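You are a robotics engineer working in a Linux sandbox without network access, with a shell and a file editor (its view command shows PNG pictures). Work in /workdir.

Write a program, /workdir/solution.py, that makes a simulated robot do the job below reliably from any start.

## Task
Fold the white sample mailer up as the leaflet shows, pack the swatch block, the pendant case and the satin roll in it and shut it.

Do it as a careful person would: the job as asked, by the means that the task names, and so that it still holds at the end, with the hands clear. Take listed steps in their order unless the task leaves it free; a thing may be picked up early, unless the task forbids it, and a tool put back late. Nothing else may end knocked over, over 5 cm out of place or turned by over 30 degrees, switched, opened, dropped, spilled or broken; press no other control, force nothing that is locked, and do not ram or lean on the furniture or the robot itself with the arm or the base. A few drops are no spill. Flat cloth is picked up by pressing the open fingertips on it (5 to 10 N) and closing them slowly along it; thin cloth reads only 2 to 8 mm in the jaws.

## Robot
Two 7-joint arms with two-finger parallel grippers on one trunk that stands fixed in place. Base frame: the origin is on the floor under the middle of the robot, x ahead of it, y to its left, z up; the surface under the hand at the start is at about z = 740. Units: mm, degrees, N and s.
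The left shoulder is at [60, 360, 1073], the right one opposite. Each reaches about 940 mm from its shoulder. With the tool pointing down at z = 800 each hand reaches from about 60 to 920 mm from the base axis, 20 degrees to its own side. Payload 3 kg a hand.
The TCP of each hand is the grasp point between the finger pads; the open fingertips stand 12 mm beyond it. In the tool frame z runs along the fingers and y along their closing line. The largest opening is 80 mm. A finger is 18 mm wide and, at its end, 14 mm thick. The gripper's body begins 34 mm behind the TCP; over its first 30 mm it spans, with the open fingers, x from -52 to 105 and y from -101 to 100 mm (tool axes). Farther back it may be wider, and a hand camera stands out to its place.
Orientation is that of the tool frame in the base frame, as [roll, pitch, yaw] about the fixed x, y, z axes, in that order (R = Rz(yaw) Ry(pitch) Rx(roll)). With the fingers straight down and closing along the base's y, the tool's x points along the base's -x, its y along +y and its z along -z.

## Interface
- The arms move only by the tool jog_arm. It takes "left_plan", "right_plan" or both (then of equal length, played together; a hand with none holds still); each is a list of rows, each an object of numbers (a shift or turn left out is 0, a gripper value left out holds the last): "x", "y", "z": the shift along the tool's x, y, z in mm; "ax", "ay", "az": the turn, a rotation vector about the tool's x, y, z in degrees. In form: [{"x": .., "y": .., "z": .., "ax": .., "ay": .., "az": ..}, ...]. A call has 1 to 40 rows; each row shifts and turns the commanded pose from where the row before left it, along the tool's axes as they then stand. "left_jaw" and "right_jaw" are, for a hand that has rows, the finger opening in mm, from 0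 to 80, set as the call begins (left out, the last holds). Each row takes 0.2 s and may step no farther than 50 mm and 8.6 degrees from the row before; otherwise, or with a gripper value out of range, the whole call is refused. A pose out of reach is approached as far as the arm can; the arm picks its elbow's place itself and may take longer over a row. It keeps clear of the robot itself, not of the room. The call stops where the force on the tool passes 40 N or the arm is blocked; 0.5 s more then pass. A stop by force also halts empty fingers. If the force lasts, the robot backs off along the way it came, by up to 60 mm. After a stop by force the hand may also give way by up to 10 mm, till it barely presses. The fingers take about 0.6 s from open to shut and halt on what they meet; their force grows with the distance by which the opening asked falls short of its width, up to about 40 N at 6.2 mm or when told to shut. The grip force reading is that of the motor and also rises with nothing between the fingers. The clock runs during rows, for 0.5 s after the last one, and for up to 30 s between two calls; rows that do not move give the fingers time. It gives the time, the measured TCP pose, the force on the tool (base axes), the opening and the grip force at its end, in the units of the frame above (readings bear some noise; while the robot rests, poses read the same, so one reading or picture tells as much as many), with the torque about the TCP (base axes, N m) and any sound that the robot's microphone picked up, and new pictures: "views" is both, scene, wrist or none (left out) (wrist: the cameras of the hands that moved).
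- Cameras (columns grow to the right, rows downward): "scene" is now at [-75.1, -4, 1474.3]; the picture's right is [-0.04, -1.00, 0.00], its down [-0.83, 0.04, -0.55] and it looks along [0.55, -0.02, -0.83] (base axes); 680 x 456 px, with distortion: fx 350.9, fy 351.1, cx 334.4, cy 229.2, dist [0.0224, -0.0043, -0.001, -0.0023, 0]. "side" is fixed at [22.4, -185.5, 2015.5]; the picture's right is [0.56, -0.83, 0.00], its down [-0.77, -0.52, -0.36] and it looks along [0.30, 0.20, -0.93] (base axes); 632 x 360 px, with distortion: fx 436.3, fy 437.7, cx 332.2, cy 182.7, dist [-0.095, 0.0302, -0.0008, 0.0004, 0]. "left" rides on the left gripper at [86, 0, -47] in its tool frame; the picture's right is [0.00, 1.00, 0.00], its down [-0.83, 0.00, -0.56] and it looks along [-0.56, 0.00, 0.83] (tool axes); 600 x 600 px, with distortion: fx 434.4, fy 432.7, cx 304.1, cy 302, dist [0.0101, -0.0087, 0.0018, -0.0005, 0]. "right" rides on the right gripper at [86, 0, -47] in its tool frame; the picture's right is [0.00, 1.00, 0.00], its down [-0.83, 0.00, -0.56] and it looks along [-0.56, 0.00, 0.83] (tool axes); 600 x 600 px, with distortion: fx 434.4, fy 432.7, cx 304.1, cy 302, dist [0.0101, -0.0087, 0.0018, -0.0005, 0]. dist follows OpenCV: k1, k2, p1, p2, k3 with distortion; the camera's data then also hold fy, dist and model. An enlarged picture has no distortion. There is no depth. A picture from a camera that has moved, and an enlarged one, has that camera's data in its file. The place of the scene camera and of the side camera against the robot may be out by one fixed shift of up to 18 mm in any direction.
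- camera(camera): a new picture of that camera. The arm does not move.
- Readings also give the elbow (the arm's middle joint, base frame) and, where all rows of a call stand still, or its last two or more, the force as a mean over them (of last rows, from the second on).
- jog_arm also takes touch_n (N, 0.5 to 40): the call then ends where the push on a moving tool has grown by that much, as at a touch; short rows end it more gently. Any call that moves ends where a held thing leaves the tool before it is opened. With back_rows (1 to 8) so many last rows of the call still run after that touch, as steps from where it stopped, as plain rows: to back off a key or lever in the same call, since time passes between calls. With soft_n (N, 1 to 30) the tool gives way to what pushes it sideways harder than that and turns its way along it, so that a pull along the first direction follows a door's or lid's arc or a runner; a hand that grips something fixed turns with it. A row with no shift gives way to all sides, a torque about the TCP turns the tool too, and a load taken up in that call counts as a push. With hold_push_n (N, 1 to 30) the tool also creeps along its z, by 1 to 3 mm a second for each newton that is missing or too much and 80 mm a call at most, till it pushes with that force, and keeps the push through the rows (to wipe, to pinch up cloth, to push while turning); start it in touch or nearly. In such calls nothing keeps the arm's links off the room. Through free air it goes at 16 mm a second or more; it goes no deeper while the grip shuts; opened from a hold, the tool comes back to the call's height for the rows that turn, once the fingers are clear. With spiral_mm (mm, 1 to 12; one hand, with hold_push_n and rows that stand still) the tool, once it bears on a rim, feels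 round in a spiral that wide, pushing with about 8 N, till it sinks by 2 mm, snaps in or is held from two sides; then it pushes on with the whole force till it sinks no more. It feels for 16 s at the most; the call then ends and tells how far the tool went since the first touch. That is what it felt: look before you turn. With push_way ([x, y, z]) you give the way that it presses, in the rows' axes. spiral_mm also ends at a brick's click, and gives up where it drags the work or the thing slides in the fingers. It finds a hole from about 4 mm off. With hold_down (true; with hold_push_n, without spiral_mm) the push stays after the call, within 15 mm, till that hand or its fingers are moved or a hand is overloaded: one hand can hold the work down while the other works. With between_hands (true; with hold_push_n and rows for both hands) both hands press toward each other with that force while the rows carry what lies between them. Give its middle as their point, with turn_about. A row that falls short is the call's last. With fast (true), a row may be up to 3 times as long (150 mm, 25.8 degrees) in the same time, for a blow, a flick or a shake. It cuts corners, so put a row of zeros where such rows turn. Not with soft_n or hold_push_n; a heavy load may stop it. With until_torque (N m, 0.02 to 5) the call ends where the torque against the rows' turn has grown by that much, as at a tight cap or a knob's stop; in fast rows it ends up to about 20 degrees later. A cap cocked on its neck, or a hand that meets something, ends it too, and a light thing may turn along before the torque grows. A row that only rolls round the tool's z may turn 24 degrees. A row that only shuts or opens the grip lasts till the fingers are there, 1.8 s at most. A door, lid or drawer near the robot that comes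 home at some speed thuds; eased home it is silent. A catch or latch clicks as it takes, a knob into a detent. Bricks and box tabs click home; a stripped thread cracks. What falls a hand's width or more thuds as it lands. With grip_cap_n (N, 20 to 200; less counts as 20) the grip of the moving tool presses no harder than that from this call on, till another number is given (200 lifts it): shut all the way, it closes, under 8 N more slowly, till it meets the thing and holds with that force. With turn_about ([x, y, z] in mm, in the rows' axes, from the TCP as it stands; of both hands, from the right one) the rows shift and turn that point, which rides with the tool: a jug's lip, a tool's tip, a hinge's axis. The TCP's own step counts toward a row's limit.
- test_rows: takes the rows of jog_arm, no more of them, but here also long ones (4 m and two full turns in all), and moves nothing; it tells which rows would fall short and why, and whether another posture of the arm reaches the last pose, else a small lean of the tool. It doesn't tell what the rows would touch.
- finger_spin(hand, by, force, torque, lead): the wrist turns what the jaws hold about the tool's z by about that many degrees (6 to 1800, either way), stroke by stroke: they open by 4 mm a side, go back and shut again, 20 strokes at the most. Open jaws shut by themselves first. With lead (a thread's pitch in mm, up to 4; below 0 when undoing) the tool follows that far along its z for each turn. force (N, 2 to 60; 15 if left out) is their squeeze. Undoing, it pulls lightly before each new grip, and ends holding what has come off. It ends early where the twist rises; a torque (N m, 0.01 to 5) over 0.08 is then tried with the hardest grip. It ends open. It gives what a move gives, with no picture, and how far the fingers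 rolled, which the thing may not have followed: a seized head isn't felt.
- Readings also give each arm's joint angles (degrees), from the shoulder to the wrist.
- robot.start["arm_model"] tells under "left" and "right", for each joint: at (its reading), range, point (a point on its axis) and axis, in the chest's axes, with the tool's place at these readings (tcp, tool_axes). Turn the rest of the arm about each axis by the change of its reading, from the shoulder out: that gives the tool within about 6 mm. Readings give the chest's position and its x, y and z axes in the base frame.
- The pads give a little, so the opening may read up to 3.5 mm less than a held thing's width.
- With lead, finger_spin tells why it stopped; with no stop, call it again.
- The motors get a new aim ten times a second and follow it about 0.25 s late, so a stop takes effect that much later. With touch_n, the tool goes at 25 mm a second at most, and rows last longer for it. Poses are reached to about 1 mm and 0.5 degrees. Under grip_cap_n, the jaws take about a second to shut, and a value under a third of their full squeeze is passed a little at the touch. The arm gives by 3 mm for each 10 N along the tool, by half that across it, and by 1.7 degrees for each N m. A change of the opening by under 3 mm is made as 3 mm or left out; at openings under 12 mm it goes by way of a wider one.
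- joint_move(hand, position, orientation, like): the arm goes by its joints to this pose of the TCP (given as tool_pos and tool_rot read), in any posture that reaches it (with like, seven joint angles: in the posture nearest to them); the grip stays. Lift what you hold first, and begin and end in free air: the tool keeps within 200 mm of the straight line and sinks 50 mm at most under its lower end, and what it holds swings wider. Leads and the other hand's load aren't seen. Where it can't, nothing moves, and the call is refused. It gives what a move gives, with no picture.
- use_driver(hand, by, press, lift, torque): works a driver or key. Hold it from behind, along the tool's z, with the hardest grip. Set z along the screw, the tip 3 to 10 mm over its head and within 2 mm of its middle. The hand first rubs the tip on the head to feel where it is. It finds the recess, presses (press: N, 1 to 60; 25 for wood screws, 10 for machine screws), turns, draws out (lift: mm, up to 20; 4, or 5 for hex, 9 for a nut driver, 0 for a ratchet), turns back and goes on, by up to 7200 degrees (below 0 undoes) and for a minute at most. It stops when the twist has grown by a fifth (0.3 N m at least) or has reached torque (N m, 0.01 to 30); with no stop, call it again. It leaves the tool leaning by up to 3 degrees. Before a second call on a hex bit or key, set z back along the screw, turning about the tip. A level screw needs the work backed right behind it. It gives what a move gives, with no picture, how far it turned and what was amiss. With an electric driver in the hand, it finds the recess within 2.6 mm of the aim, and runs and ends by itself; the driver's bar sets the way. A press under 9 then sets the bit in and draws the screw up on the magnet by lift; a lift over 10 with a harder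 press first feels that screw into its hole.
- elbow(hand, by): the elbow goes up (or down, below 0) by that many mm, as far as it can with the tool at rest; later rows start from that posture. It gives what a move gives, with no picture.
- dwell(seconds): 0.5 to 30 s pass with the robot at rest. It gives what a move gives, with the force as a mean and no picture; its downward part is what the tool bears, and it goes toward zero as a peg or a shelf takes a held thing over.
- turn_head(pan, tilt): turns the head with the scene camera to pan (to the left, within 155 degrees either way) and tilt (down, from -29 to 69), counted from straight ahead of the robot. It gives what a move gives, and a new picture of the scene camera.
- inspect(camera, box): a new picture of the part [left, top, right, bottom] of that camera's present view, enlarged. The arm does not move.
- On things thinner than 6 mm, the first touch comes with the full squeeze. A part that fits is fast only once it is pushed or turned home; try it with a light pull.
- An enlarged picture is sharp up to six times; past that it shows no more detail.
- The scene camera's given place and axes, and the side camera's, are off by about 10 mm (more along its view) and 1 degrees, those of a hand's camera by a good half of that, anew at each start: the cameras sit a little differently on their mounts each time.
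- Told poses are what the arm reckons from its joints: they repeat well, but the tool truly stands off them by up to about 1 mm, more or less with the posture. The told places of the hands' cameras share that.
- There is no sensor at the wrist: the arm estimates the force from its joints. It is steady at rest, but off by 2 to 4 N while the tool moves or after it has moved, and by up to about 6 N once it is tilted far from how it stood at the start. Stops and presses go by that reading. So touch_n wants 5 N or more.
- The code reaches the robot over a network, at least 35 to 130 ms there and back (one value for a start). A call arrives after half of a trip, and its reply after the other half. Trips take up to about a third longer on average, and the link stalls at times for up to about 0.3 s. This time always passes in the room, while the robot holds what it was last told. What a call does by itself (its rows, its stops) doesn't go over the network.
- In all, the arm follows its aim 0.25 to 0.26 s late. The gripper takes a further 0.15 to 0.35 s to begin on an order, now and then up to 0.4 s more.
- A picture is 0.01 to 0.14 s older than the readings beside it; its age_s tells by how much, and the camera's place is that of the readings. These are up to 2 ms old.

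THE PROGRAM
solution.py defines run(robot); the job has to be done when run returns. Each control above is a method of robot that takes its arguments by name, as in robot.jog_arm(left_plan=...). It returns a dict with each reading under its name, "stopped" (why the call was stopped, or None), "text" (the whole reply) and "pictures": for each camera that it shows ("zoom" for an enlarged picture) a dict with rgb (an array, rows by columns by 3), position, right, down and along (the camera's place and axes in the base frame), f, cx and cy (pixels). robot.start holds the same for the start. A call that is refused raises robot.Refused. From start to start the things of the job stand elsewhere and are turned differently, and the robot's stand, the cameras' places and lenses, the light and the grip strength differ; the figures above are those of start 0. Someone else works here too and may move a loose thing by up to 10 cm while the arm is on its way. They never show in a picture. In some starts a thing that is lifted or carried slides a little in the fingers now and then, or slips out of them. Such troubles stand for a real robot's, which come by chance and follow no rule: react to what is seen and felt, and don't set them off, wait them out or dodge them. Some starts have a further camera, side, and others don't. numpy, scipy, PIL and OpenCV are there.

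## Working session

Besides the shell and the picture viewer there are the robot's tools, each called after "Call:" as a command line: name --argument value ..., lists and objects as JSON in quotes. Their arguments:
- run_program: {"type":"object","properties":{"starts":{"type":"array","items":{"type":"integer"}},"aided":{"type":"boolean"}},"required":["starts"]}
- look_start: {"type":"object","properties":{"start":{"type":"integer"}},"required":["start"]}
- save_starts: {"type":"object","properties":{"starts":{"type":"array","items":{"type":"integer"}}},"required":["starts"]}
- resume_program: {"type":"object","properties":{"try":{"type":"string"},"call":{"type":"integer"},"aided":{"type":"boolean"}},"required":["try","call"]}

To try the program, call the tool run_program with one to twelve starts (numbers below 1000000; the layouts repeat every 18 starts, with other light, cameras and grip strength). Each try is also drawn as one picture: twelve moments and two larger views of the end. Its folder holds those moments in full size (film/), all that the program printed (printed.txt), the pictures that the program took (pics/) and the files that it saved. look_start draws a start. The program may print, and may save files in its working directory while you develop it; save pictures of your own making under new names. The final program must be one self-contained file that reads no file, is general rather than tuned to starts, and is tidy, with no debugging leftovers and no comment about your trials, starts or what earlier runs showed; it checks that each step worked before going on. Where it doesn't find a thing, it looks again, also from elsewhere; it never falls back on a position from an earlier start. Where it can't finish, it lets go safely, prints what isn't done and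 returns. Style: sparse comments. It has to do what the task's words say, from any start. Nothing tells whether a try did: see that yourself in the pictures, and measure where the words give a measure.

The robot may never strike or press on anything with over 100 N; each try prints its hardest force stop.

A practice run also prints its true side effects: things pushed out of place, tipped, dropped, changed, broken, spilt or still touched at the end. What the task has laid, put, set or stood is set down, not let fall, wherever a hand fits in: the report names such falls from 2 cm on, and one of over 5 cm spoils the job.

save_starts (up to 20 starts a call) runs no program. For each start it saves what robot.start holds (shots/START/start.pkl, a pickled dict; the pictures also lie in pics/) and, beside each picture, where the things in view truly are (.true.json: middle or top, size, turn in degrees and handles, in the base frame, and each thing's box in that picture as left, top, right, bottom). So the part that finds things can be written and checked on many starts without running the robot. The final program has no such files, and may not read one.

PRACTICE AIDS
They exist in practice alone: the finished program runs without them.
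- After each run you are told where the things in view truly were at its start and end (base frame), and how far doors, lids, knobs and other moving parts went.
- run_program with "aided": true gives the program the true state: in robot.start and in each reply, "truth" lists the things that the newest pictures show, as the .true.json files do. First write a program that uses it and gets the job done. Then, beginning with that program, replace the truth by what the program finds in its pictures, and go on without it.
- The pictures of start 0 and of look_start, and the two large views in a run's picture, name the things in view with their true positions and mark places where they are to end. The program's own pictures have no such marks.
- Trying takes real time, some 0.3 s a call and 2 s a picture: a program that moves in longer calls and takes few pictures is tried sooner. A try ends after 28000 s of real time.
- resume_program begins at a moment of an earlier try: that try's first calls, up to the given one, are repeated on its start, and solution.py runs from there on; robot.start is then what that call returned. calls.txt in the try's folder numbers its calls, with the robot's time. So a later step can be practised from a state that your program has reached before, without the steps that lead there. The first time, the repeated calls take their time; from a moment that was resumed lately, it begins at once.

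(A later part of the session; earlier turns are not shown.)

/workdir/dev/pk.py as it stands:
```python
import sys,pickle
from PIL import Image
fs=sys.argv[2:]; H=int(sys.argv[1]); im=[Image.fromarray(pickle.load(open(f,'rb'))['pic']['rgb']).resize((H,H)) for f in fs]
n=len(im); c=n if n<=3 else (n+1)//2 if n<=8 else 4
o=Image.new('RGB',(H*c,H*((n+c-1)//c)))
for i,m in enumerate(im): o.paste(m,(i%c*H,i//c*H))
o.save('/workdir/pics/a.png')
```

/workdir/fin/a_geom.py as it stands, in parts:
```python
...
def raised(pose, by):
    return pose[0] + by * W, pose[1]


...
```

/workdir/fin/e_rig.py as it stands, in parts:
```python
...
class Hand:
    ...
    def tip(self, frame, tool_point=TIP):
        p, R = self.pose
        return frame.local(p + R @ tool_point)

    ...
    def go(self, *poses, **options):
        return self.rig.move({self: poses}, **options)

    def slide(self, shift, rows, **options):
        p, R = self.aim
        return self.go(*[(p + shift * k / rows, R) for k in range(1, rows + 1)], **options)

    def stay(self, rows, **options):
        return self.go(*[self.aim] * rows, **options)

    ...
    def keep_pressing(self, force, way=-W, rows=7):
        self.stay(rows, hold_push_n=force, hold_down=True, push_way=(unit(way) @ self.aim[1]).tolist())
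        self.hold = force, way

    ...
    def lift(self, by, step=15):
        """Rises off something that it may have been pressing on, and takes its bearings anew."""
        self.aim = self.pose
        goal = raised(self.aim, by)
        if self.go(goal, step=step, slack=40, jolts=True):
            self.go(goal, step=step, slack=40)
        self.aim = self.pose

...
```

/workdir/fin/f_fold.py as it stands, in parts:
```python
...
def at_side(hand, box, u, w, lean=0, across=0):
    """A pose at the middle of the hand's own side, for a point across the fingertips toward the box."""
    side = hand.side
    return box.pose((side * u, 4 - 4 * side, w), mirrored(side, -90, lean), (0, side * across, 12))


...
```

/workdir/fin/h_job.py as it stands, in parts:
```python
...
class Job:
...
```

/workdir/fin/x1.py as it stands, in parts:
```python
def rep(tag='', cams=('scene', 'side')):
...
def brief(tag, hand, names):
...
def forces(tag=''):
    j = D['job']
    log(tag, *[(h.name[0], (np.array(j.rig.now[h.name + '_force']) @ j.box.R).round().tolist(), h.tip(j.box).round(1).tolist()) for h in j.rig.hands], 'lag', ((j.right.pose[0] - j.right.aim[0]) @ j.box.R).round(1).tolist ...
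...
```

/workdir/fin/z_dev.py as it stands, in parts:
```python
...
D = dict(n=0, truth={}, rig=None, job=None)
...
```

```bash
cd /workdir/fin; cp x_common.py x1.py; cat >> x1.py <<'E'
def run(robot):
    j = Job(robot); left, right, box = j.left, j.right, j.box
    right.stay(8, jaw=15, hold_push_n=22, jolts=True); rep('open', ('right', 'scene'))
    right.stay(8, hold_push_n=30, jolts=True); rep('30', ('right',))
    right.aim = right.pose
    for k in range(5):
        s = right.go(raised(right.aim, -.6), jolts=True); forces(s)
        if s: break
    rep('deep', ('right',))
    right.stay(8, hold_push_n=22, jolts=True); right.keep_pressing(22); rep('22', ('right',))
    left.lift(8); rep('left off', ('right', 'scene', 'side'))
    right.stay(8, hold_push_n=28, jolts=True); rep('28', ('right',))
WATCH = ('front', 'back', 'right roof', 'right inner', 'right outer')
E
./mk run=114_start5 at=seat_side extra=x1.py
```

```text
resume 114_start5 205
```

Call:
resume_program --try "114_start5" --call 212 --aided true

```text
start 5: the program ran to its end; ended at 435 s after 20 calls; force stops 0; side effects: sample mailer left back ear is still touched; sample mailer right inner is still touched; sample mailer lid is still touched; sample mailer right roll is still touched; picture: runs/119_start5/film.png
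truly, at the start (base frame, mm): white sample mailer middle [424.0, 171.0, 741.0], turned -112.0 degrees; swatch block middle [413.0, -383.0, 758.0], turned -161.0 degrees; white sample mailer inside top [428.0, 169.0, 743.0], turned -112.0 degrees; pendant case middle [389.0, -302.0, 758.0], turned -168.0 degrees; satin roll middle [365.0, -220.0, 758.0], turned -164.0 degrees; mailing box lid middle [782.0, -315.0, 900.0], turned to 25.6 degrees (shut 0.0, open 125.0); white sample mailer left lid wing middle [651.0, 203.0, 741.0], turned to 0.0 degrees (shut 90.0, open 0.0); white sample mailer lid middle [604.0, 97.0, 741.0], turned to 0.0 degrees (shut 90.0, open 0.0); sample board middle [389.0, -302.0, 744.0], turned -164.0 degrees; white sample mailer tuck flap middle [690.0, 61.0, 741.0], turned to 0.0 degrees (shut 90.0, open 0.0); white sample mailer left back ear middle [566.0, 260.0, 741.0], turned to 0.0 degrees (shut 90.0, open 0.0); white sample mailer back wall middle [515.0, 133.0, 741.0], turned to -0.0 degrees (shut 90.0, open 0.0); leaflet middle [917.0, 97.0, 873.0], turned -88.0 degrees; white sample mailer right lid wing middle [563.0, -12.0, 741.0], turned to 0.0 degrees (shut 90.0, open 0.0); mailing box middle [785.0, -315.0, 781.0], turned 89.0 degrees; white sample mailer left outer wall middle [476.0, 295.0, 741.0], turned to 0.0 degrees (shut 90.0, open 0.0)
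truly, at the end (base frame, mm): white sample mailer middle [458.0, 211.0, 741.0], turned -91.0 degrees; swatch block middle [413.0, -383.0, 758.0], turned -161.0 degrees; white sample mailer inside top [462.0, 211.0, 743.0], turned -91.0 degrees; pendant case middle [389.0, -302.0, 758.0], turned -168.0 degrees; satin roll middle [365.0, -220.0, 758.0], turned -164.0 degrees; white sample mailer right outer wall middle [457.0, 103.0, 768.0], turned to 89.8 degrees (shut 90.0, open 0.0); white sample mailer right inner wall middle [457.0, 111.0, 771.0], turned to 105.4 degrees (shut 90.0, open 0.0); white sample mailer right wall top middle [457.0, 106.0, 796.0], turned to 69.9 degrees (shut 90.0, open 0.0); white sample mailer right front ear middle [418.0, 106.0, 766.0], turned to 89.7 degrees (shut 90.0, open 0.0); white sample mailer left front ear middle [421.0, 319.0, 766.0], turned to 85.5 degrees (shut 90.0, open 0.0); white sample mailer left back ear middle [499.0, 309.0, 766.0], turned to 102.3 degrees (shut 90.0, open 0.0); white sample mailer left outer wall middle [460.0, 346.0, 742.0], turned to 0.3 degrees (shut 90.0, open 0.0); white sample mailer left wall top middle [460.0, 376.0, 742.0], turned to -0.0 degrees (shut 90.0, open 0.0); white sample mailer left inner wall middle [461.0, 405.0, 742.0], turned to -0.0 degrees (shut 90.0, open 0.0); white sample mailer front wall middle [388.0, 212.0, 768.0], turned to 91.6 degrees (shut 90.0, open 0.0); white sample mailer back wall middle [529.0, 210.0, 768.0], turned to 91.6 degrees (shut 90.0, open 0.0)
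truly, parts that move: mailing box lid turns from 0 (shut) to 125 (open) degrees: 25.6 at the start, 25.6 to 25.6 on the way, 25.6 at the end; white sample mailer left lid wing turns from 90 (shut) to 0 (open) degrees: 0 at the start, 0 to 0 on the way, 0 at the end; white sample mailer lid turns from 90 (shut) to 0 (open) degrees: 0 at the start, 0 to 0 on the way, 0 at the end; white sample mailer tuck flap turns from 90 (shut) to 0 (open) degrees: 0 at the start, 0 to 0 on the way, 0 at the end; white sample mailer left back ear turns from 90 (shut) to 0 (open) degrees: 0 at the start, 0 to 102.6 on the way, 102.3 at the end; white sample mailer back wall turns from 90 (shut) to 0 (open) degrees: -0 at the start, -0 to 91.7 on the way, 91.6 at the end; white sample mailer right lid wing turns from 90 (shut) to 0 (open) degrees: 0 at the start, 0 to 0 on the way, 0 at the end; white sample mailer left outer wall turns from 90 (shut) to 0 (open) degrees: 0 at the start, 0 to 0.3 on the way, 0.3 at the end
```

```bash
cd /workdir; W=250 fin/lg 1 . 
```

```text
== runs/119_start5 232 434.6 s camera
208 open |  F=91.6 B=91.6 Lfe=101.6 Lbe=102.6 Ro=89.9 Rt=69.2 Ri=106.2 | m [-0.5  0.7] ('l', [-1.0, -1.0, 21.0], [-94.1, 1.1, 48.0], 37.8) ('r', [5.0, -4.0, 24.0], [104.2, 1.5, 12.2], 15.4)
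210 30 |  F=91.6 B=91.6 Lfe=101.4 Lbe=102.5 Ro=89.9 Rt=69.5 Ri=105.9 | m [-0.5  0.7] ('l', [-0.0, -2.0, 22.0], [-94.3, 1.1, 48.0], 37.5) ('r', [7.0, -6.0, 29.0], [103.9, 1.5, 12.1], 15.4)
211 False ('l', [-0.0, -2.0, 22.0], [-94.3, 1.1, 48.0]) ('r', [8.0, -7.0, 31.0], [103.9, 1.5, 12.1]) lag [0.0, 0.0, 0.6]
212 False ('l', [-0.0, -2.0, 22.0], [-94.3, 1.1, 48.0]) ('r', [8.0, -7.0, 31.0], [103.9, 1.6, 12.1]) lag [-0.0, 0.1, 1.2]
213 False ('l', [-0.0, -2.0, 22.0], [-94.4, 1.1, 48.0]) ('r', [9.0, -8.0, 33.0], [103.8, 1.6, 12.1]) lag [-0.1, 0.1, 1.8]
214 False ('l', [-0.0, -2.0, 22.0], [-94.4, 1.2, 48.0]) ('r', [10.0, -9.0, 36.0], [103.7, 1.7, 12.0]) lag [-0.2, 0.2, 2.3]
215 False ('l', [-1.0, -2.0, 22.0], [-94.4, 1.2, 48.0]) ('r', [10.0, -8.0, 36.0], [103.7, 1.7, 12.0]) lag [-0.2, 0.2, 2.9]
216 deep |  F=91.6 B=91.7 Lfe=101.3 Lbe=102.4 Ro=89.8 Rt=69.9 Ri=105.5 | m [-0.5  0.7] ('l', [-1.0, -2.0, 22.0], [-94.4, 1.2, 48.0], 37.5) ('r', [10.0, -8.0, 36.0], [103.7, 1.7, 12.0], 15.1)
219 22 |  F=91.6 B=91.6 Lfe=101.3 Lbe=102.4 Ro=89.8 Rt=69.6 Ri=105.7 | m [-0.5  0.7] ('l', [-1.0, -3.0, 24.0], [-94.5, 1.2, 48.0], 37.5) ('r', [5.0, -3.0, 22.0], [103.8, 1.9, 12.1], 15.4)
223 left off |  F=91.6 B=91.6 Lfe=85.7 Lbe=102.2 Ro=89.8 Rt=69.6 Ri=105.7 | m [-0.5  0.7] ('l', [-1.0, 2.0, 7.0], [-94.4, -0.2, 49.2], 38.1) ('r', [6.0, -4.0, 23.0], [103.7, 1.9, 12.1], 15.4)
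225 28 |  F=91.6 B=91.6 Lfe=85.5 Lbe=102.3 Ro=89.8 Rt=69.9 Ri=105.4 | m [-0.5  0.7] ('l', [-1.0, 1.0, 7.0], [-94.4, -0.2, 49.2], 38.1) ('r', [7.0, -4.0, 29.0], [103.5, 2.0, 12.0], 15.1)
```

```bash
cd /workdir; python3 - <<'E'
from PIL import Image
import glob
a=Image.open('runs/118_start5/pics/257_right.png'); b=Image.open(sorted(glob.glob('runs/119_start5/pics/*_right.png'))[-1])
o=Image.new('RGB',(1200,600)); o.paste(a,(0,0)); o.paste(b,(600,0)); o.save('pics/a.png')
E
```

```text
(no output)
```

View /workdir/pics/a.png

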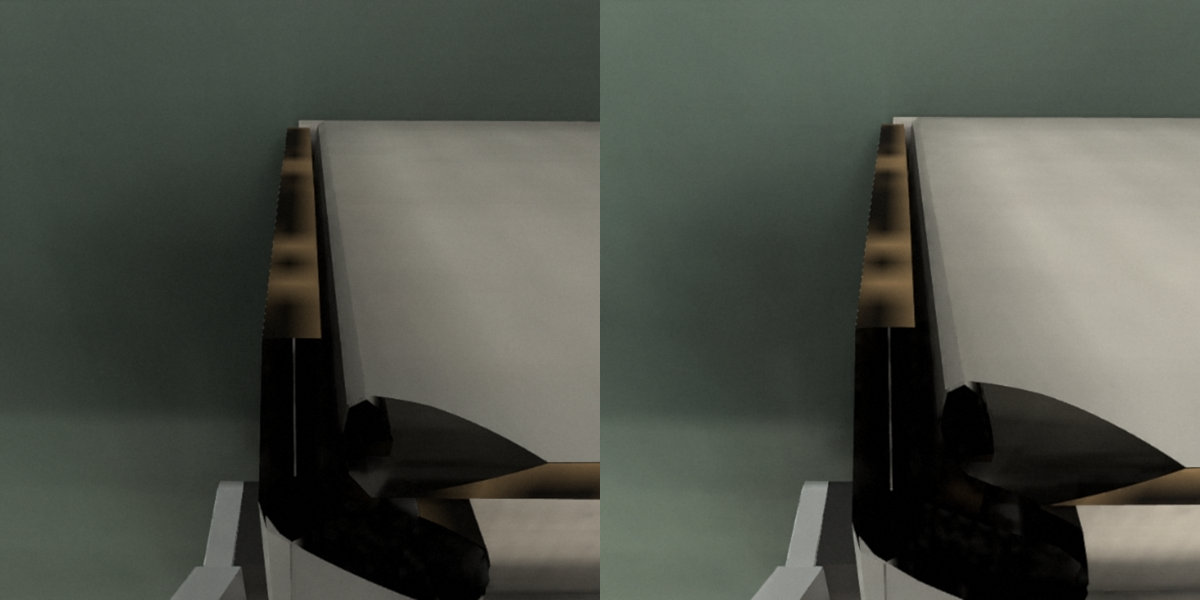

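```bash
cd /workdir/fin; cp x_common.py x1.py; cat >> x1.py <<'E'
def r(tag):
    brief(tag, D['job'].right, ['front', 'back', 'right front ear', 'right outer', 'right roof', 'right inner'])
def run(robot):
    j = Job(robot); left, right, box = j.left, j.right, j.box
    right.stay(8, jaw=15, hold_push_n=22, jolts=True); r('open')
    out = box.R @ U
    for k in range(7):
        right.slide(out * 1.2, 3, hold_push_n=20, jolts=True); r(k)
        if right.tip(box)[2] < 10.3: return
    right.lift(8); r('lifted')
    right.stay(8, hold_push_n=22, jolts=True); r('again')
E
./mk run=114_start5 at=seat_side extra=x1.py
```

```text
resume 114_start5 205
```

Call:
resume_program --try "114_start5" --call 212 --aided true

```text
start 5: the program ran to its end; ended at 433 s after 20 calls; force stops 0; side effects: sample mailer left front ear is still touched; sample mailer left back ear is still touched; sample mailer right inner is still touched; sample mailer lid is still touched; sample mailer right roll is still touched; picture: runs/120_start5/film.png
truly, at the start (base frame, mm): white sample mailer middle [424.0, 171.0, 741.0], turned -112.0 degrees; swatch block middle [413.0, -383.0, 758.0], turned -161.0 degrees; white sample mailer inside top [428.0, 169.0, 743.0], turned -112.0 degrees; pendant case middle [389.0, -302.0, 758.0], turned -168.0 degrees; satin roll middle [365.0, -220.0, 758.0], turned -164.0 degrees; mailing box lid middle [782.0, -315.0, 900.0], turned to 25.6 degrees (shut 0.0, open 125.0); white sample mailer left lid wing middle [651.0, 203.0, 741.0], turned to 0.0 degrees (shut 90.0, open 0.0); white sample mailer lid middle [604.0, 97.0, 741.0], turned to 0.0 degrees (shut 90.0, open 0.0); sample board middle [389.0,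 -302.0, 744.0], turned -164.0 degrees; white sample mailer tuck flap middle [690.0, 61.0, 741.0], turned to 0.0 degrees (shut 90.0, open 0.0); white sample mailer left back ear middle [566.0, 260.0, 741.0], turned to 0.0 degrees (shut 90.0, open 0.0); white sample mailer back wall middle [515.0, 133.0, 741.0], turned to -0.0 degrees (shut 90.0, open 0.0); leaflet middle [917.0, 97.0, 873.0], turned -88.0 degrees; white sample mailer right lid wing middle [563.0, -12.0, 741.0], turned to 0.0 degrees (shut 90.0, open 0.0); mailing box middle [785.0, -315.0, 781.0], turned 89.0 degrees; white sample mailer left outer wall middle [476.0, 295.0, 741.0], turned to 0.0 degrees (shut 90.0, open 0.0)
truly, at the end (base frame, mm): white sample mailer middle [458.0, 210.0, 741.0], turned -91.0 degrees; swatch block middle [413.0, -383.0, 758.0], turned -161.0 degrees; white sample mailer inside top [462.0, 210.0, 743.0], turned -91.0 degrees; pendant case middle [389.0, -302.0, 758.0], turned -168.0 degrees; satin roll middle [365.0, -220.0, 758.0], turned -164.0 degrees; white sample mailer right outer wall middle [457.0, 102.0, 768.0], turned to 90.0 degrees (shut 90.0, open 0.0); white sample mailer right inner wall middle [457.0, 109.0, 771.0], turned to 110.6 degrees (shut 90.0, open 0.0); white sample mailer right wall top middle [457.0, 105.0, 796.0], turned to 69.3 degrees (shut 90.0, open 0.0); white sample mailer right front ear middle [418.0, 106.0, 766.0], turned to 89.7 degrees (shut 90.0, open 0.0); white sample mailer left front ear middle [420.0, 310.0, 766.0], turned to 100.8 degrees (shut 90.0, open 0.0); white sample mailer left back ear middle [499.0, 308.0, 766.0], turned to 102.1 degrees (shut 90.0, open 0.0); white sample mailer left outer wall middle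 [460.0, 345.0, 742.0], turned to 0.3 degrees (shut 90.0, open 0.0); white sample mailer left wall top middle [460.0, 375.0, 742.0], turned to -0.0 degrees (shut 90.0, open 0.0); white sample mailer left inner wall middle [461.0, 405.0, 742.0], turned to -0.0 degrees (shut 90.0, open 0.0); white sample mailer front wall middle [387.0, 211.0, 768.0], turned to 91.6 degrees (shut 90.0, open 0.0); white sample mailer back wall middle [529.0, 209.0, 768.0], turned to 91.6 degrees (shut 90.0, open 0.0)
truly, parts that move: mailing box lid turns from 0 (shut) to 125 (open) degrees: 25.6 at the start, 25.6 to 25.6 on the way, 25.6 at the end; white sample mailer left lid wing turns from 90 (shut) to 0 (open) degrees: 0 at the start, 0 to 0 on the way, 0 at the end; white sample mailer lid turns from 90 (shut) to 0 (open) degrees: 0 at the start, 0 to 0 on the way, 0 at the end; white sample mailer tuck flap turns from 90 (shut) to 0 (open) degrees: 0 at the start, 0 to 0 on the way, 0 at the end; white sample mailer left back ear turns from 90 (shut) to 0 (open) degrees: 0 at the start, 0 to 102.6 on the way, 102.1 at the end; white sample mailer back wall turns from 90 (shut) to 0 (open) degrees: -0 at the start, -0 to 91.6 on the way, 91.6 at the end; white sample mailer right lid wing turns from 90 (shut) to 0 (open) degrees: 0 at the start, 0 to 0 on the way, 0 at the end; white sample mailer left outer wall turns from 90 (shut) to 0 (open) degrees: 0 at the start, 0 to 0.3 on the way, 0.3 at the end
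```

```bash
cd /workdir; W=250 fin/lg 1 . 
```

```text
== runs/120_start5 232 432.8 s camera
207 open [91.6, 91.6, 89.7, 90.0, 69.2, 106.2] m [-0.5  0.7] [5.0, -4.0, 24.0] tip [104.2, 1.5, 12.2] lag [0.0, 0.0, 0.0]
209 0 [91.6, 91.6, 89.7, 89.9, 69.3, 106.2] m [-0.5  0.7] [0.0, -2.0, 17.0] tip [104.4, 1.5, 12.3] lag [0.0, 0.0, 0.0]
211 1 [91.6, 91.6, 89.7, 89.8, 69.4, 106.1] m [-0.5  0.7] [-1.0, -2.0, 20.0] tip [104.4, 1.5, 12.2] lag [0.0, 0.0, 0.0]
213 2 [91.6, 91.6, 89.7, 89.8, 69.5, 106.0] m [-0.5  0.7] [-4.0, -1.0, 18.0] tip [104.6, 1.5, 12.3] lag [0.0, 0.0, 0.0]
215 3 [91.6, 91.6, 89.6, 89.6, 69.8, 105.8] m [-0.5  0.7] [-6.0, -1.0, 19.0] tip [104.8, 1.5, 12.3] lag [0.0, 0.0, 0.0]
217 4 [91.6, 91.6, 89.6, 89.6, 69.8, 105.8] m [-0.5  0.7] [-7.0, -1.0, 22.0] tip [104.9, 1.6, 12.2] lag [0.0, 0.0, 0.0]
219 5 [91.6, 91.6, 89.6, 89.6, 69.8, 105.8] m [-0.5  0.7] [-11.0, 0.0, 19.0] tip [105.0, 1.5, 12.3] lag [0.0, 0.0, 0.0]
221 6 [91.6, 91.6, 89.6, 89.6, 69.8, 105.8] m [-0.5  0.7] [-11.0, -0.0, 20.0] tip [105.1, 1.3, 12.2] lag [0.0, 0.0, 0.0]
223 lifted [91.6, 91.6, 89.6, 89.9, 69.4, 110.3] m [0.5 0.7] [-10.0, 0.0, 5.0] tip [108.2, 0.9, 12.3] lag [0.0, 0.0, 0.0]
225 again [91.6, 91.6, 89.7, 90.0, 69.3, 110.6] m [0.5 0.7] [-5.0, -5.0, 22.0] tip [108.2, 1.0, 12.1] lag [0.0, 0.0, 0.0]
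```

```bash
cd /workdir/fin; cp x_common.py x1.py; cat >> x1.py <<'E'
def r(tag):
    brief(tag, D['job'].right, ['front', 'back', 'right front ear', 'right outer', 'right roof', 'right inner'])
def run(robot):
    j = Job(robot); left, right, box = j.left, j.right, j.box
    right.stay(8, jaw=15, hold_push_n=22, jolts=True); r('open')
    right.lift(8); r('l')
    for u in (107, 106):
        right.go(at_side(right, box, u, 13)); r(u)
        right.stay(6, hold_push_n=30, jolts=True); r('30')
        for k in range(4):
            s = right.go(raised(right.aim, -.7), jolts=True)
            if s: break
        r('deep')
        if right.tip(box)[2] < 10.3: return
        right.lift(12)
    left.lift(16); r('left off')
    right.go(at_side(right, box, 107, 15)); r('up')
    right.stay(8, hold_push_n=25, jolts=True); r('25')
E
./mk run=114_start5 at=seat_side extra=x1.py
```

```text
resume 114_start5 205
```

Call:
resume_program --try "114_start5" --call 212 --aided true

```text
start 5: the program ran to its end; ended at 439 s after 36 calls; force stops 0; side effects: sample mailer right roll is still touched; picture: runs/121_start5/film.png
truly, at the start (base frame, mm): white sample mailer middle [424.0, 171.0, 741.0], turned -112.0 degrees; swatch block middle [413.0, -383.0, 758.0], turned -161.0 degrees; white sample mailer inside top [428.0, 169.0, 743.0], turned -112.0 degrees; pendant case middle [389.0, -302.0, 758.0], turned -168.0 degrees; satin roll middle [365.0, -220.0, 758.0], turned -164.0 degrees; mailing box lid middle [782.0, -315.0, 900.0], turned to 25.6 degrees (shut 0.0, open 125.0); white sample mailer left lid wing middle [651.0, 203.0, 741.0], turned to 0.0 degrees (shut 90.0, open 0.0); white sample mailer lid middle [604.0, 97.0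, 741.0], turned to 0.0 degrees (shut 90.0, open 0.0); sample board middle [389.0, -302.0, 744.0], turned -164.0 degrees; white sample mailer tuck flap middle [690.0, 61.0, 741.0], turned to 0.0 degrees (shut 90.0, open 0.0); white sample mailer left back ear middle [566.0, 260.0, 741.0], turned to 0.0 degrees (shut 90.0, open 0.0); white sample mailer back wall middle [515.0, 133.0, 741.0], turned to -0.0 degrees (shut 90.0, open 0.0); leaflet middle [917.0, 97.0, 873.0], turned -88.0 degrees; white sample mailer right lid wing middle [563.0, -12.0, 741.0], turned to 0.0 degrees (shut 90.0, open 0.0); mailing box middle [785.0, -315.0, 781.0], turned 89.0 degrees; white sample mailer left outer wall middle [476.0, 295.0, 741.0], turned to 0.0 degrees (shut 90.0, open 0.0)
truly, at the end (base frame, mm): white sample mailer middle [458.0, 209.0, 741.0], turned -91.0 degrees; swatch block middle [413.0, -383.0, 758.0], turned -161.0 degrees; white sample mailer inside top [462.0, 209.0, 743.0], turned -91.0 degrees; pendant case middle [389.0, -302.0, 758.0], turned -168.0 degrees; satin roll middle [365.0, -220.0, 758.0], turned -164.0 degrees; white sample mailer right outer wall middle [457.0, 101.0, 768.0], turned to 89.8 degrees (shut 90.0, open 0.0); white sample mailer right inner wall middle [457.0, 109.0, 771.0], turned to 107.1 degrees (shut 90.0, open 0.0); white sample mailer right wall top middle [457.0, 104.0, 796.0], turned to 70.2 degrees (shut 90.0, open 0.0); white sample mailer right front ear middle [418.0, 105.0, 766.0], turned to 89.6 degrees (shut 90.0, open 0.0); white sample mailer left front ear middle [421.0, 317.0, 766.0], turned to 85.4 degrees (shut 90.0, open 0.0); white sample mailer left back ear middle [502.0, 315.0, 770.0], turned to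 87.3 degrees (shut 90.0, open 0.0); white sample mailer left outer wall middle [460.0, 344.0, 742.0], turned to 0.2 degrees (shut 90.0, open 0.0); white sample mailer left wall top middle [460.0, 374.0, 742.0], turned to -0.0 degrees (shut 90.0, open 0.0); white sample mailer left inner wall middle [460.0, 404.0, 742.0], turned to -0.0 degrees (shut 90.0, open 0.0); white sample mailer front wall middle [387.0, 210.0, 768.0], turned to 91.6 degrees (shut 90.0, open 0.0); white sample mailer left lid wing middle [568.0, 325.0, 860.0], turned to -0.1 degrees (shut 90.0, open 0.0)
truly, parts that move: mailing box lid turns from 0 (shut) to 125 (open) degrees: 25.6 at the start, 25.6 to 25.6 on the way, 25.6 at the end; white sample mailer left lid wing turns from 90 (shut) to 0 (open) degrees: 0 at the start, -0.1 to 0 on the way, -0.1 at the end; white sample mailer lid turns from 90 (shut) to 0 (open) degrees: 0 at the start, 0 to 0 on the way, 0 at the end; white sample mailer tuck flap turns from 90 (shut) to 0 (open) degrees: 0 at the start, 0 to 0 on the way, 0 at the end; white sample mailer left back ear turns from 90 (shut) to 0 (open) degrees: 0 at the start, 0 to 102.6 on the way, 87.3 at the end; white sample mailer back wall turns from 90 (shut) to 0 (open) degrees: -0 at the start, -0 to 91.7 on the way, 91.6 at the end; white sample mailer right lid wing turns from 90 (shut) to 0 (open) degrees: 0 at the start, 0 to 0 on the way, 0 at the end; white sample mailer left outer wall turns from 90 (shut) to 0 (open) degrees: 0 at the start, 0 to 0.3 on the way, 0.2 at the end
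```

```bash
cd /workdir; W=150 fin/lg 1 . 
```

```text
== runs/121_start5 248 439.4 s camera
207 open [91.6, 91.6, 89.7, 90.0, 69.2, 106.2] m [-0.5  0.7] [5.0, -4.0, 24.0] tip [104.2, 1.5, 12.2] lag [0.0, 0.0, 0.0]
209 l [91.6, 91.6, 89.7, 89.9, 68.8, 106.5] m [-0.5  0.7] [0.0, -1.0, 7.0] tip [104.2, 0.8, 12.5] lag [0.0, 0.0, 0.0]
211 107 [91.6, 91.6, 89.6, 89.9, 68.8, 109.0] m [-0.5  0.7] [-4.0, 1.0, 5.0] tip [106.1, -0.5, 12.6] lag [-0.9, -0.4, -0.4]
213 30 [91.6, 91.7, 89.6, 89.8, 70.0, 107.7] m [-0.5  0.7] [4.0, -5.0, 29.0] tip [105.3, 0.2, 12.0] lag [0.0, 0.0, 0.0]
218 deep [91.6, 91.7, 89.6, 89.8, 70.2, 107.4] m [-0.5  0.7] [8.0, -8.0, 36.0] tip [105.1, 0.3, 12.0] lag [-0.2, 0.1, 2.8]
221 106 [91.6, 91.6, 89.6, 89.8, 69.7, 107.9] m [-0.5  0.7] [-1.0, -1.0, 10.0] tip [105.8, 0.0, 12.3] lag [-0.2, -0.0, -0.7]
223 30 [91.6, 91.7, 89.6, 89.8, 70.2, 107.3] m [-0.5  0.7] [9.0, -8.0, 33.0] tip [105.1, 0.4, 12.0] lag [0.0, 0.0, 0.0]
228 deep [91.6, 91.7, 89.6, 89.7, 70.3, 107.2] m [-0.5  0.7] [7.0, -8.0, 34.0] tip [105.0, 0.6, 12.0] lag [-0.1, 0.2, 2.8]
233 left off [91.6, None, 89.6, 89.8, 69.7, 107.7] m [-0.5  1.7] [-1.0, -1.0, 11.0] tip [105.5, 0.3, 12.2] lag [-0.1, -0.0, 0.0]
237 up [91.6, None, 89.6, 89.8, 69.6, 107.7] m [1.5 0.7] [-1.0, -3.0, 7.0] tip [107.6, -0.4, 12.5] lag [0.5, -0.4, -2.5]
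241 25 [91.6, None, 89.6, 89.8, 70.2, 107.1] m [1.5 0.7] [4.0, -4.0, 23.0] tip [106.7, 0.5, 12.2] lag [0.0, 0.0, 0.0]
```

```bash
cd /workdir; for d in runs/110_* runs/113_* runs/114_*; do grep -A1 '< pin_ears' $d/log.txt | tr '\n' ' ' | sed -E 's/.*< pin_ears None//; s/FIT.*(F [0-9/]+ B [0-9/]+ lid [-0-9/]+).*/\1/' | sed "s|^|$d |"; echo; done; grep -h -B8 -A3 -E 'STOP.*limit' runs/114_start13/log.txt runs/114_start8/log.txt | cut -c1-150 | grep -v FIT
```

```text
runs/110_start0  ('l', [-94.5, -0.2, 51.3], 37.7) 190 F 83/87 B 88/88 lid -28/-28
runs/110_start2  ('l', [-95.6, 0.2, 50.4], 37.6) 162 F 84/88 B 89/89 lid -31/-31
runs/110_start4  ('l', [-95.3, 0.5, 49.6], 37.4) 163 F 90/90 B 90/90 lid -36/-36
runs/110_start7  ('l', [-97.0, 0.2, 51.3], 37.0) 224 F 85/88 B 90/89 lid -34/-33
runs/113_start0  ('l', [-95.0, -0.1, 51.5], 37.2) 163 F 83/87 B 88/88 lid -28/-28
runs/113_start1  ('l', [-95.3, -0.4, 50.1], 36.8) 163 F 89/89 B 90/90 lid -33/-34
runs/113_start2  ('l', [-95.4, 0.4, 50.8], 37.0) 164 F 84/87 B 89/88 lid -30/-30
runs/113_start7  ('l', [-96.6, 1.2, 51.1], 37.8) 195 F 85/88 B 90/89 lid -34/-34
runs/114_start10  ('l', [-94.9, 0.6, 50.5], 37.5) 163 F 85/88 B 90/90 lid -34/-34

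runs/114_start12  ('l', [-95.8, -0.6, 49.8], 37.0) 164 F 86/89 B 89/90 lid -32/-32
runs/114_start13  ('l', [-95.8, -0.2, 50.6], 37.4) 163 F 85/88 B 90/90 lid -32/-32
runs/114_start3  ('l', [-94.3, -0.5, 50.0], 37.0) 164 F 89/89 B 90/90 lid -32/-32
runs/114_start5  ('l', [-96.0, 3.0, 48.4], 38.4) 291 F 88/92 B 92/92 lid -40/-41
runs/114_start6  ('l', [-94.8, -0.2, 51.5], 37.2) 164 F 84/86 B 88/88 lid -29/-28
runs/114_start8  ('l', [-94.9, 0.0, 51.5], 37.8) 165 F 87/86 B 89/89 lid -32/-32
347   < pick None ('r', [369.4, -59.1, 17.3], 50.8)
350 > set_down right satin roll
358 SPOT swatch [468. 243.] top 765  box [-41.   2.] err [-2.3 -1.2] 4 a -1
358 SPOT pendan [434. 162.] top 765  box [ 42. -27.] err [-1.7  0. ] 4 a 0
358 SPOT satin  [492. 158.] top 766  box [43. 32.] err [-3.5 -0.1] 5 a 0
359 > bend_wings
359 > fold_wings
375 STOP stopped in row 5 (right hand): the force on the tool passed its limit at 40 N (the reading
375 PRINT Backing out: stopped in row 5 (right hand): the force on the tool passed its limit at 40 N (the readings are from after the stop); the comma
385 > fold_wings
401 STOP stopped in row 6 (right hand): the force on the tool passed its limit at 40 N (the reading
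401 PRINT Backing out: stopped in row 6 (right hand): the force on the tool passed its limit at 40 N (the readings are from after the stop); the comma
410 > fold_wings
--
350   < pick None ('r', [437.6, -120.1, 17.7], 51.1)
353 > set_down right satin roll
361 SPOT swatch [475. 247.] top 765  box [-41.   4.] err [-0.2 -1.3] 4 a -0
361 SPOT pendan [439. 166.] top 765  box [ 42. -26.] err [-0.3  0. ] 4 a -1
361 SPOT satin  [498. 162.] top 765  box [42. 33.] err [-1.5 -0.5] 4 a 0
362 > bend_wings
362 > fold_wings
378 STOP stopped in row 6 (right hand): the force on the tool passed its limit at 44 N (the reading
378 PRINT Backing out: stopped in row 6 (right hand): the force on the tool passed its limit at 44 N (the readings are from after the stop); the comma
388 > fold_wings
```

```bash
cd /workdir; sed -n '/pack_all/,$p' runs/114_start6/log.txt | cut -c1-140 | head -42; cat fin/d_item.py; python3 dev/pk.py 420 $(ls runs/114_start6/*_spot.pkl | tail -4 | head -1) runs/114_start6/3[23]*_spot.pkl 2>&1 | tail -1; ls runs/114_start6/*_spot.pkl | xargs -n1 basename | tr '\n' ' '
```

```text
288 > pack_all
288 > carry 200 -100
302 FIT left q0.78 [459. 201.] -100 mv [-1. -3.] err [ 0.6 -2.4] -0.1 lid -13/-13 Lt 89/94 Rt 89/93
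303 > pack swatch block
308 SPOT swatch [ 525. -167.] top 768  box [351. 130.] err [0.7 0.5] 1 a -0
310 SPOT swatch [ 525. -167.] top 768  box [351. 130.] err [0.8 0.6] 1 a -0
310 > pick right swatch block
315   < pick None ('r', [351.0, 130.6, 15.7], 44.3)
316 STOP stopped in row 8 (right hand): the held thing left the tool; the commanded pose is now the
316 PRINT Backing out: stopped in row 8 (right hand): the held thing left the tool; the commanded pose is now the measured one
322 FIT left q0.77 [459. 201.] -100 mv [-0.  0.] err [ 0.5 -2.3] -0.2 lid -13/-13 Lt 89/94 Rt 89/93
328 SPOT swatch [ 378. -126.] top 768  box [336. -22.] err [0.8 0.3] 1 a -0
330 SPOT swatch [ 378. -126.] top 767  box [336. -22.] err [0.8 0.4] 0 a -0
330 > pick right swatch block
333 PRINT Backing out: something is in the way of taking the swatch block
338 FIT left q0.77 [459. 201.] -100 mv [-0.  0.] err [ 0.4 -2.3] -0.2 lid -13/-13 Lt 89/94 Rt 89/93
344 SPOT swatch [ 378. -126.] top 768  box [336. -22.] err [0.9 0.4] 1 a -0
346 SPOT swatch [ 378. -125.] top 767  box [335. -22.] err [0.9 0.7] 0 a -0
346 > pick right swatch block
349 PRINT Backing out: something is in the way of taking the swatch block
354 FIT left q0.78 [458. 201.] -100 mv [ 0. -0.] err [ 0.6 -2.6] -0.1 lid -13/-13 Lt 89/94 Rt 89/93
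360 SPOT swatch [ 378. -126.] top 768  box [336. -22.] err [0.9 0.1] 1 a -0
362 SPOT swatch [ 378. -125.] top 768  box [335. -22.] err [0.9 0.5] 1 a -0
362 > pick right swatch block
365 PRINT Backing out: something is in the way of taking the swatch block
370 FIT left q0.75 [459. 201.] -100 mv [0. 0.] err [ 0.6 -2.2] -0.2 lid -13/-13 Lt 89/94 Rt 89/93
371 PRINT Stopped: it did not work in several tries. Not done: pack the samples; fold the wings of the lid; shut the lid.
class Sample:
    """A thing to pack: its size, the pale marking on its top, and its place in the mailer."""
    HEIGHT = 18

    def __init__(self, name, size, marking, symmetry, berth, lean=0):
        self.name, self.size, self.symmetry, self.berth, self.lean = name, size, symmetry, berth, lean
        self.width, self.grip_depth = size[1], 10 if lean else 12
        self.marking, self.outward = self.contour(*marking)
        self.rim = self.contour(size[0] / 2, size[1] / 2)[0]

    def contour(self, a, b):
        if self.symmetry:
            points, normals = along_outline(rectangle(-a, a, -b, b), 4, 3)
        else:
            ring = np.arange(0, 360, 12)
            normals = np.c_[cos(ring), sin(ring)]
            points = a * normals
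        return [np.c_[xy, np.zeros(len(xy))] for xy in (points, normals)]

    def rim_at(self, spot):
        return spot.point(self.rim + (spot.top - TABLE) * W)

    def colour(self, view):
        red, green, blue = np.moveaxis(np.log(cv2.GaussianBlur(view.rgb, (0, 0), 1) + 6), -1, 0)
        if self.name == 'pendant case':
            return (blue - red > .36) & (blue - green > .2)
        if self.name == 'satin roll':
            return (red - green > .22) & (blue - green > -.02)
        tint = 2 * green - red - blue
        table = tint[(tint > .15) & (view.hidden == 0)]
        return tint > (np.median(table) if len(table) > 20000 else .28) + .17


SAMPLES = [Sample('swatch block', (85, 45), (37.25, 18.2), 180, (-44, 3)),
           Sample('pendant case', (52, 52), (22.6, 21.05), 90, (42, -26.5)),
           Sample('satin roll', (52, 52), (11.75, 11.75), 0, (42, 33), lean=12)]


class Spot(Frame):
    """Where a sample lies; its length runs along u. Sure if its marking was made out."""

    def __init__(self, centre, yaw, top, sure):
        super().__init__(centre, yaw)
        self.top, self.sure = top, sure


def spot_by_colour(view, sample, top):
    """The patch of the sample's colour that best matches its size, on or near the table's work area."""
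    mask = (sample.colour(view) & (view.hidden == 0)).astype(np.uint8)
    mask = cv2.morphologyEx(mask, cv2.MORPH_CLOSE, np.ones((5, 5), np.uint8))
    mask = cv2.morphologyEx(mask, cv2.MORPH_OPEN, np.ones((3, 3), np.uint8))
    best = (1.5, None)
    for contour in cv2.findContours(mask, cv2.RETR_EXTERNAL, cv2.CHAIN_APPROX_SIMPLE)[0]:
        if cv2.contourArea(contour) < 30:
            continue
        outline = view.on_level(contour[:, 0], top)[:, :2].astype(np.float32)
        centre, (a, b), yaw = cv2.minAreaRect(outline)
        error = np.abs(np.log(vec(max(a, b), min(a, b)) / sample.size + 1e-3)).sum()
        error += 1 - cv2.contourArea(outline) / (a * b + 1e-3)
        if error < best[0] and 120 < centre[0] < 900 and abs(centre[1]) < 650:
            best = (error, Spot(centre, yaw if a > b else yaw + 90, top, False))
    return best[1]


def fit_marking(view, sample, start):
    """Fits x, y, yaw and height of a sample's top to its marking; also gives the share that matches."""
    def marking(values):
        return Frame(values[:2], values[2]).point(sample.marking + (values[3] - TABLE) * W)

    image, values = view.channel(0 if sample.symmetry else 1), start
    zoom = max(1, 200 / np.linalg.norm(marking(start).mean(0) - view.eye))
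    for window in zoom * vec(5, 4, 3):
        outward = sample.outward @ turn(W, values[2]).T
        found, normals, strength = find_edges(view, image, marking(values), outward, window)
        if sample.symmetry:
            inner, _, inner_strength = find_edges(view, image, marking(values), -outward, window)
            found, strength = (found + inner) / 2, np.minimum(strength, inner_strength)
        keep = np.nan_to_num(strength) > .5
        if keep.mean() < .35:
            return values, 0
        values = settle(lambda v: dot(view.project(marking(v)) - found, normals)[keep], start, [5, 5, 3, 8],
                        strength[keep], values, window / 2)
    close = np.abs(dot(view.project(marking(values)) - found, normals)[keep]) < .7 * zoom
    return values, close.sum() / np.isfinite(strength).sum()


def spot_by_marking(view, sample, rough):
    """Sharpens a spot by the marking on the sample's top, whose size also tells its height."""
    image = view.channel(0 if sample.symmetry else 1)
    rough_pixel = view.project(rough.point((0, 0, rough.top - TABLE)))
    inset = 0 if sample.symmetry else 1
    best = (.75, rough)
    for quarter in range(0, 180, sample.symmetry or 180):
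        for top in rough.top + vec(0, -7, 7):
            frame = Frame(view.on_level(rough_pixel, top)[0], rough.yaw + quarter)
            line = sample.marking + (top - TABLE) * W - inset * sample.outward
            _, centre, yaw = best_placement(view, image, frame.point(line), frame.point(line + 2 * sample.outward),
                                            frame, 12, 1, range(-9, 10, 3) if sample.symmetry else [0])
            values, share = fit_marking(view, sample, vec(*centre[:2], yaw, top))
            if share > best[0]:
                best = (share, Spot(values[:2], values[2], values[3], True))
    return best[1]


def carton_bounds(view, blank):
    """Points round the space that the brown carton at the back of the table may take up."""
    colour = np.log(cv2.GaussianBlur(view.rgb, (0, 0), 1.5) + 6)
    on_blank = view.project(blank.point([(u, v, 3) for u in range(-90, 91, 15) for v in range(-60, 241, 30)]))
    white = [np.nanmedian(read(view.masked(colour[..., k]), on_blank)) for k in range(3)]
    red, green, blue = np.moveaxis(colour - white, -1, 0)
    mask = (red - green > .07) & (2 * green - red - blue > .02) & (red - blue > .3) & (view.hidden == 0)
    mask = cv2.morphologyEx(mask.astype(np.uint8), cv2.MORPH_OPEN, np.ones((5, 5), np.uint8))
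    points = [np.full((1, 3), 9999.0)]
    for contour in cv2.findContours(mask, cv2.RETR_EXTERNAL, cv2.CHAIN_APPROX_SIMPLE)[0]:
        outline = view.on_level(contour[:, 0], TABLE)[:, :2].astype(np.float32)
        if cv2.contourArea(contour) > 500 and outline[:, 0].min() > 400 and np.abs(outline[:, 1]).min() < 500:
            foot = along_outline(cv2.convexHull(outline)[:, 0], 12, 0)[0]
            points += [np.c_[foot, np.full(len(foot), TABLE + w)] for w in range(10, 240, 25)]
    return np.vstack(points)


308_spot.pkl 310_spot.pkl 328_spot.pkl 330_spot.pkl 344_spot.pkl 346_spot.pkl 360_spot.pkl 362_spot.pkl 
```

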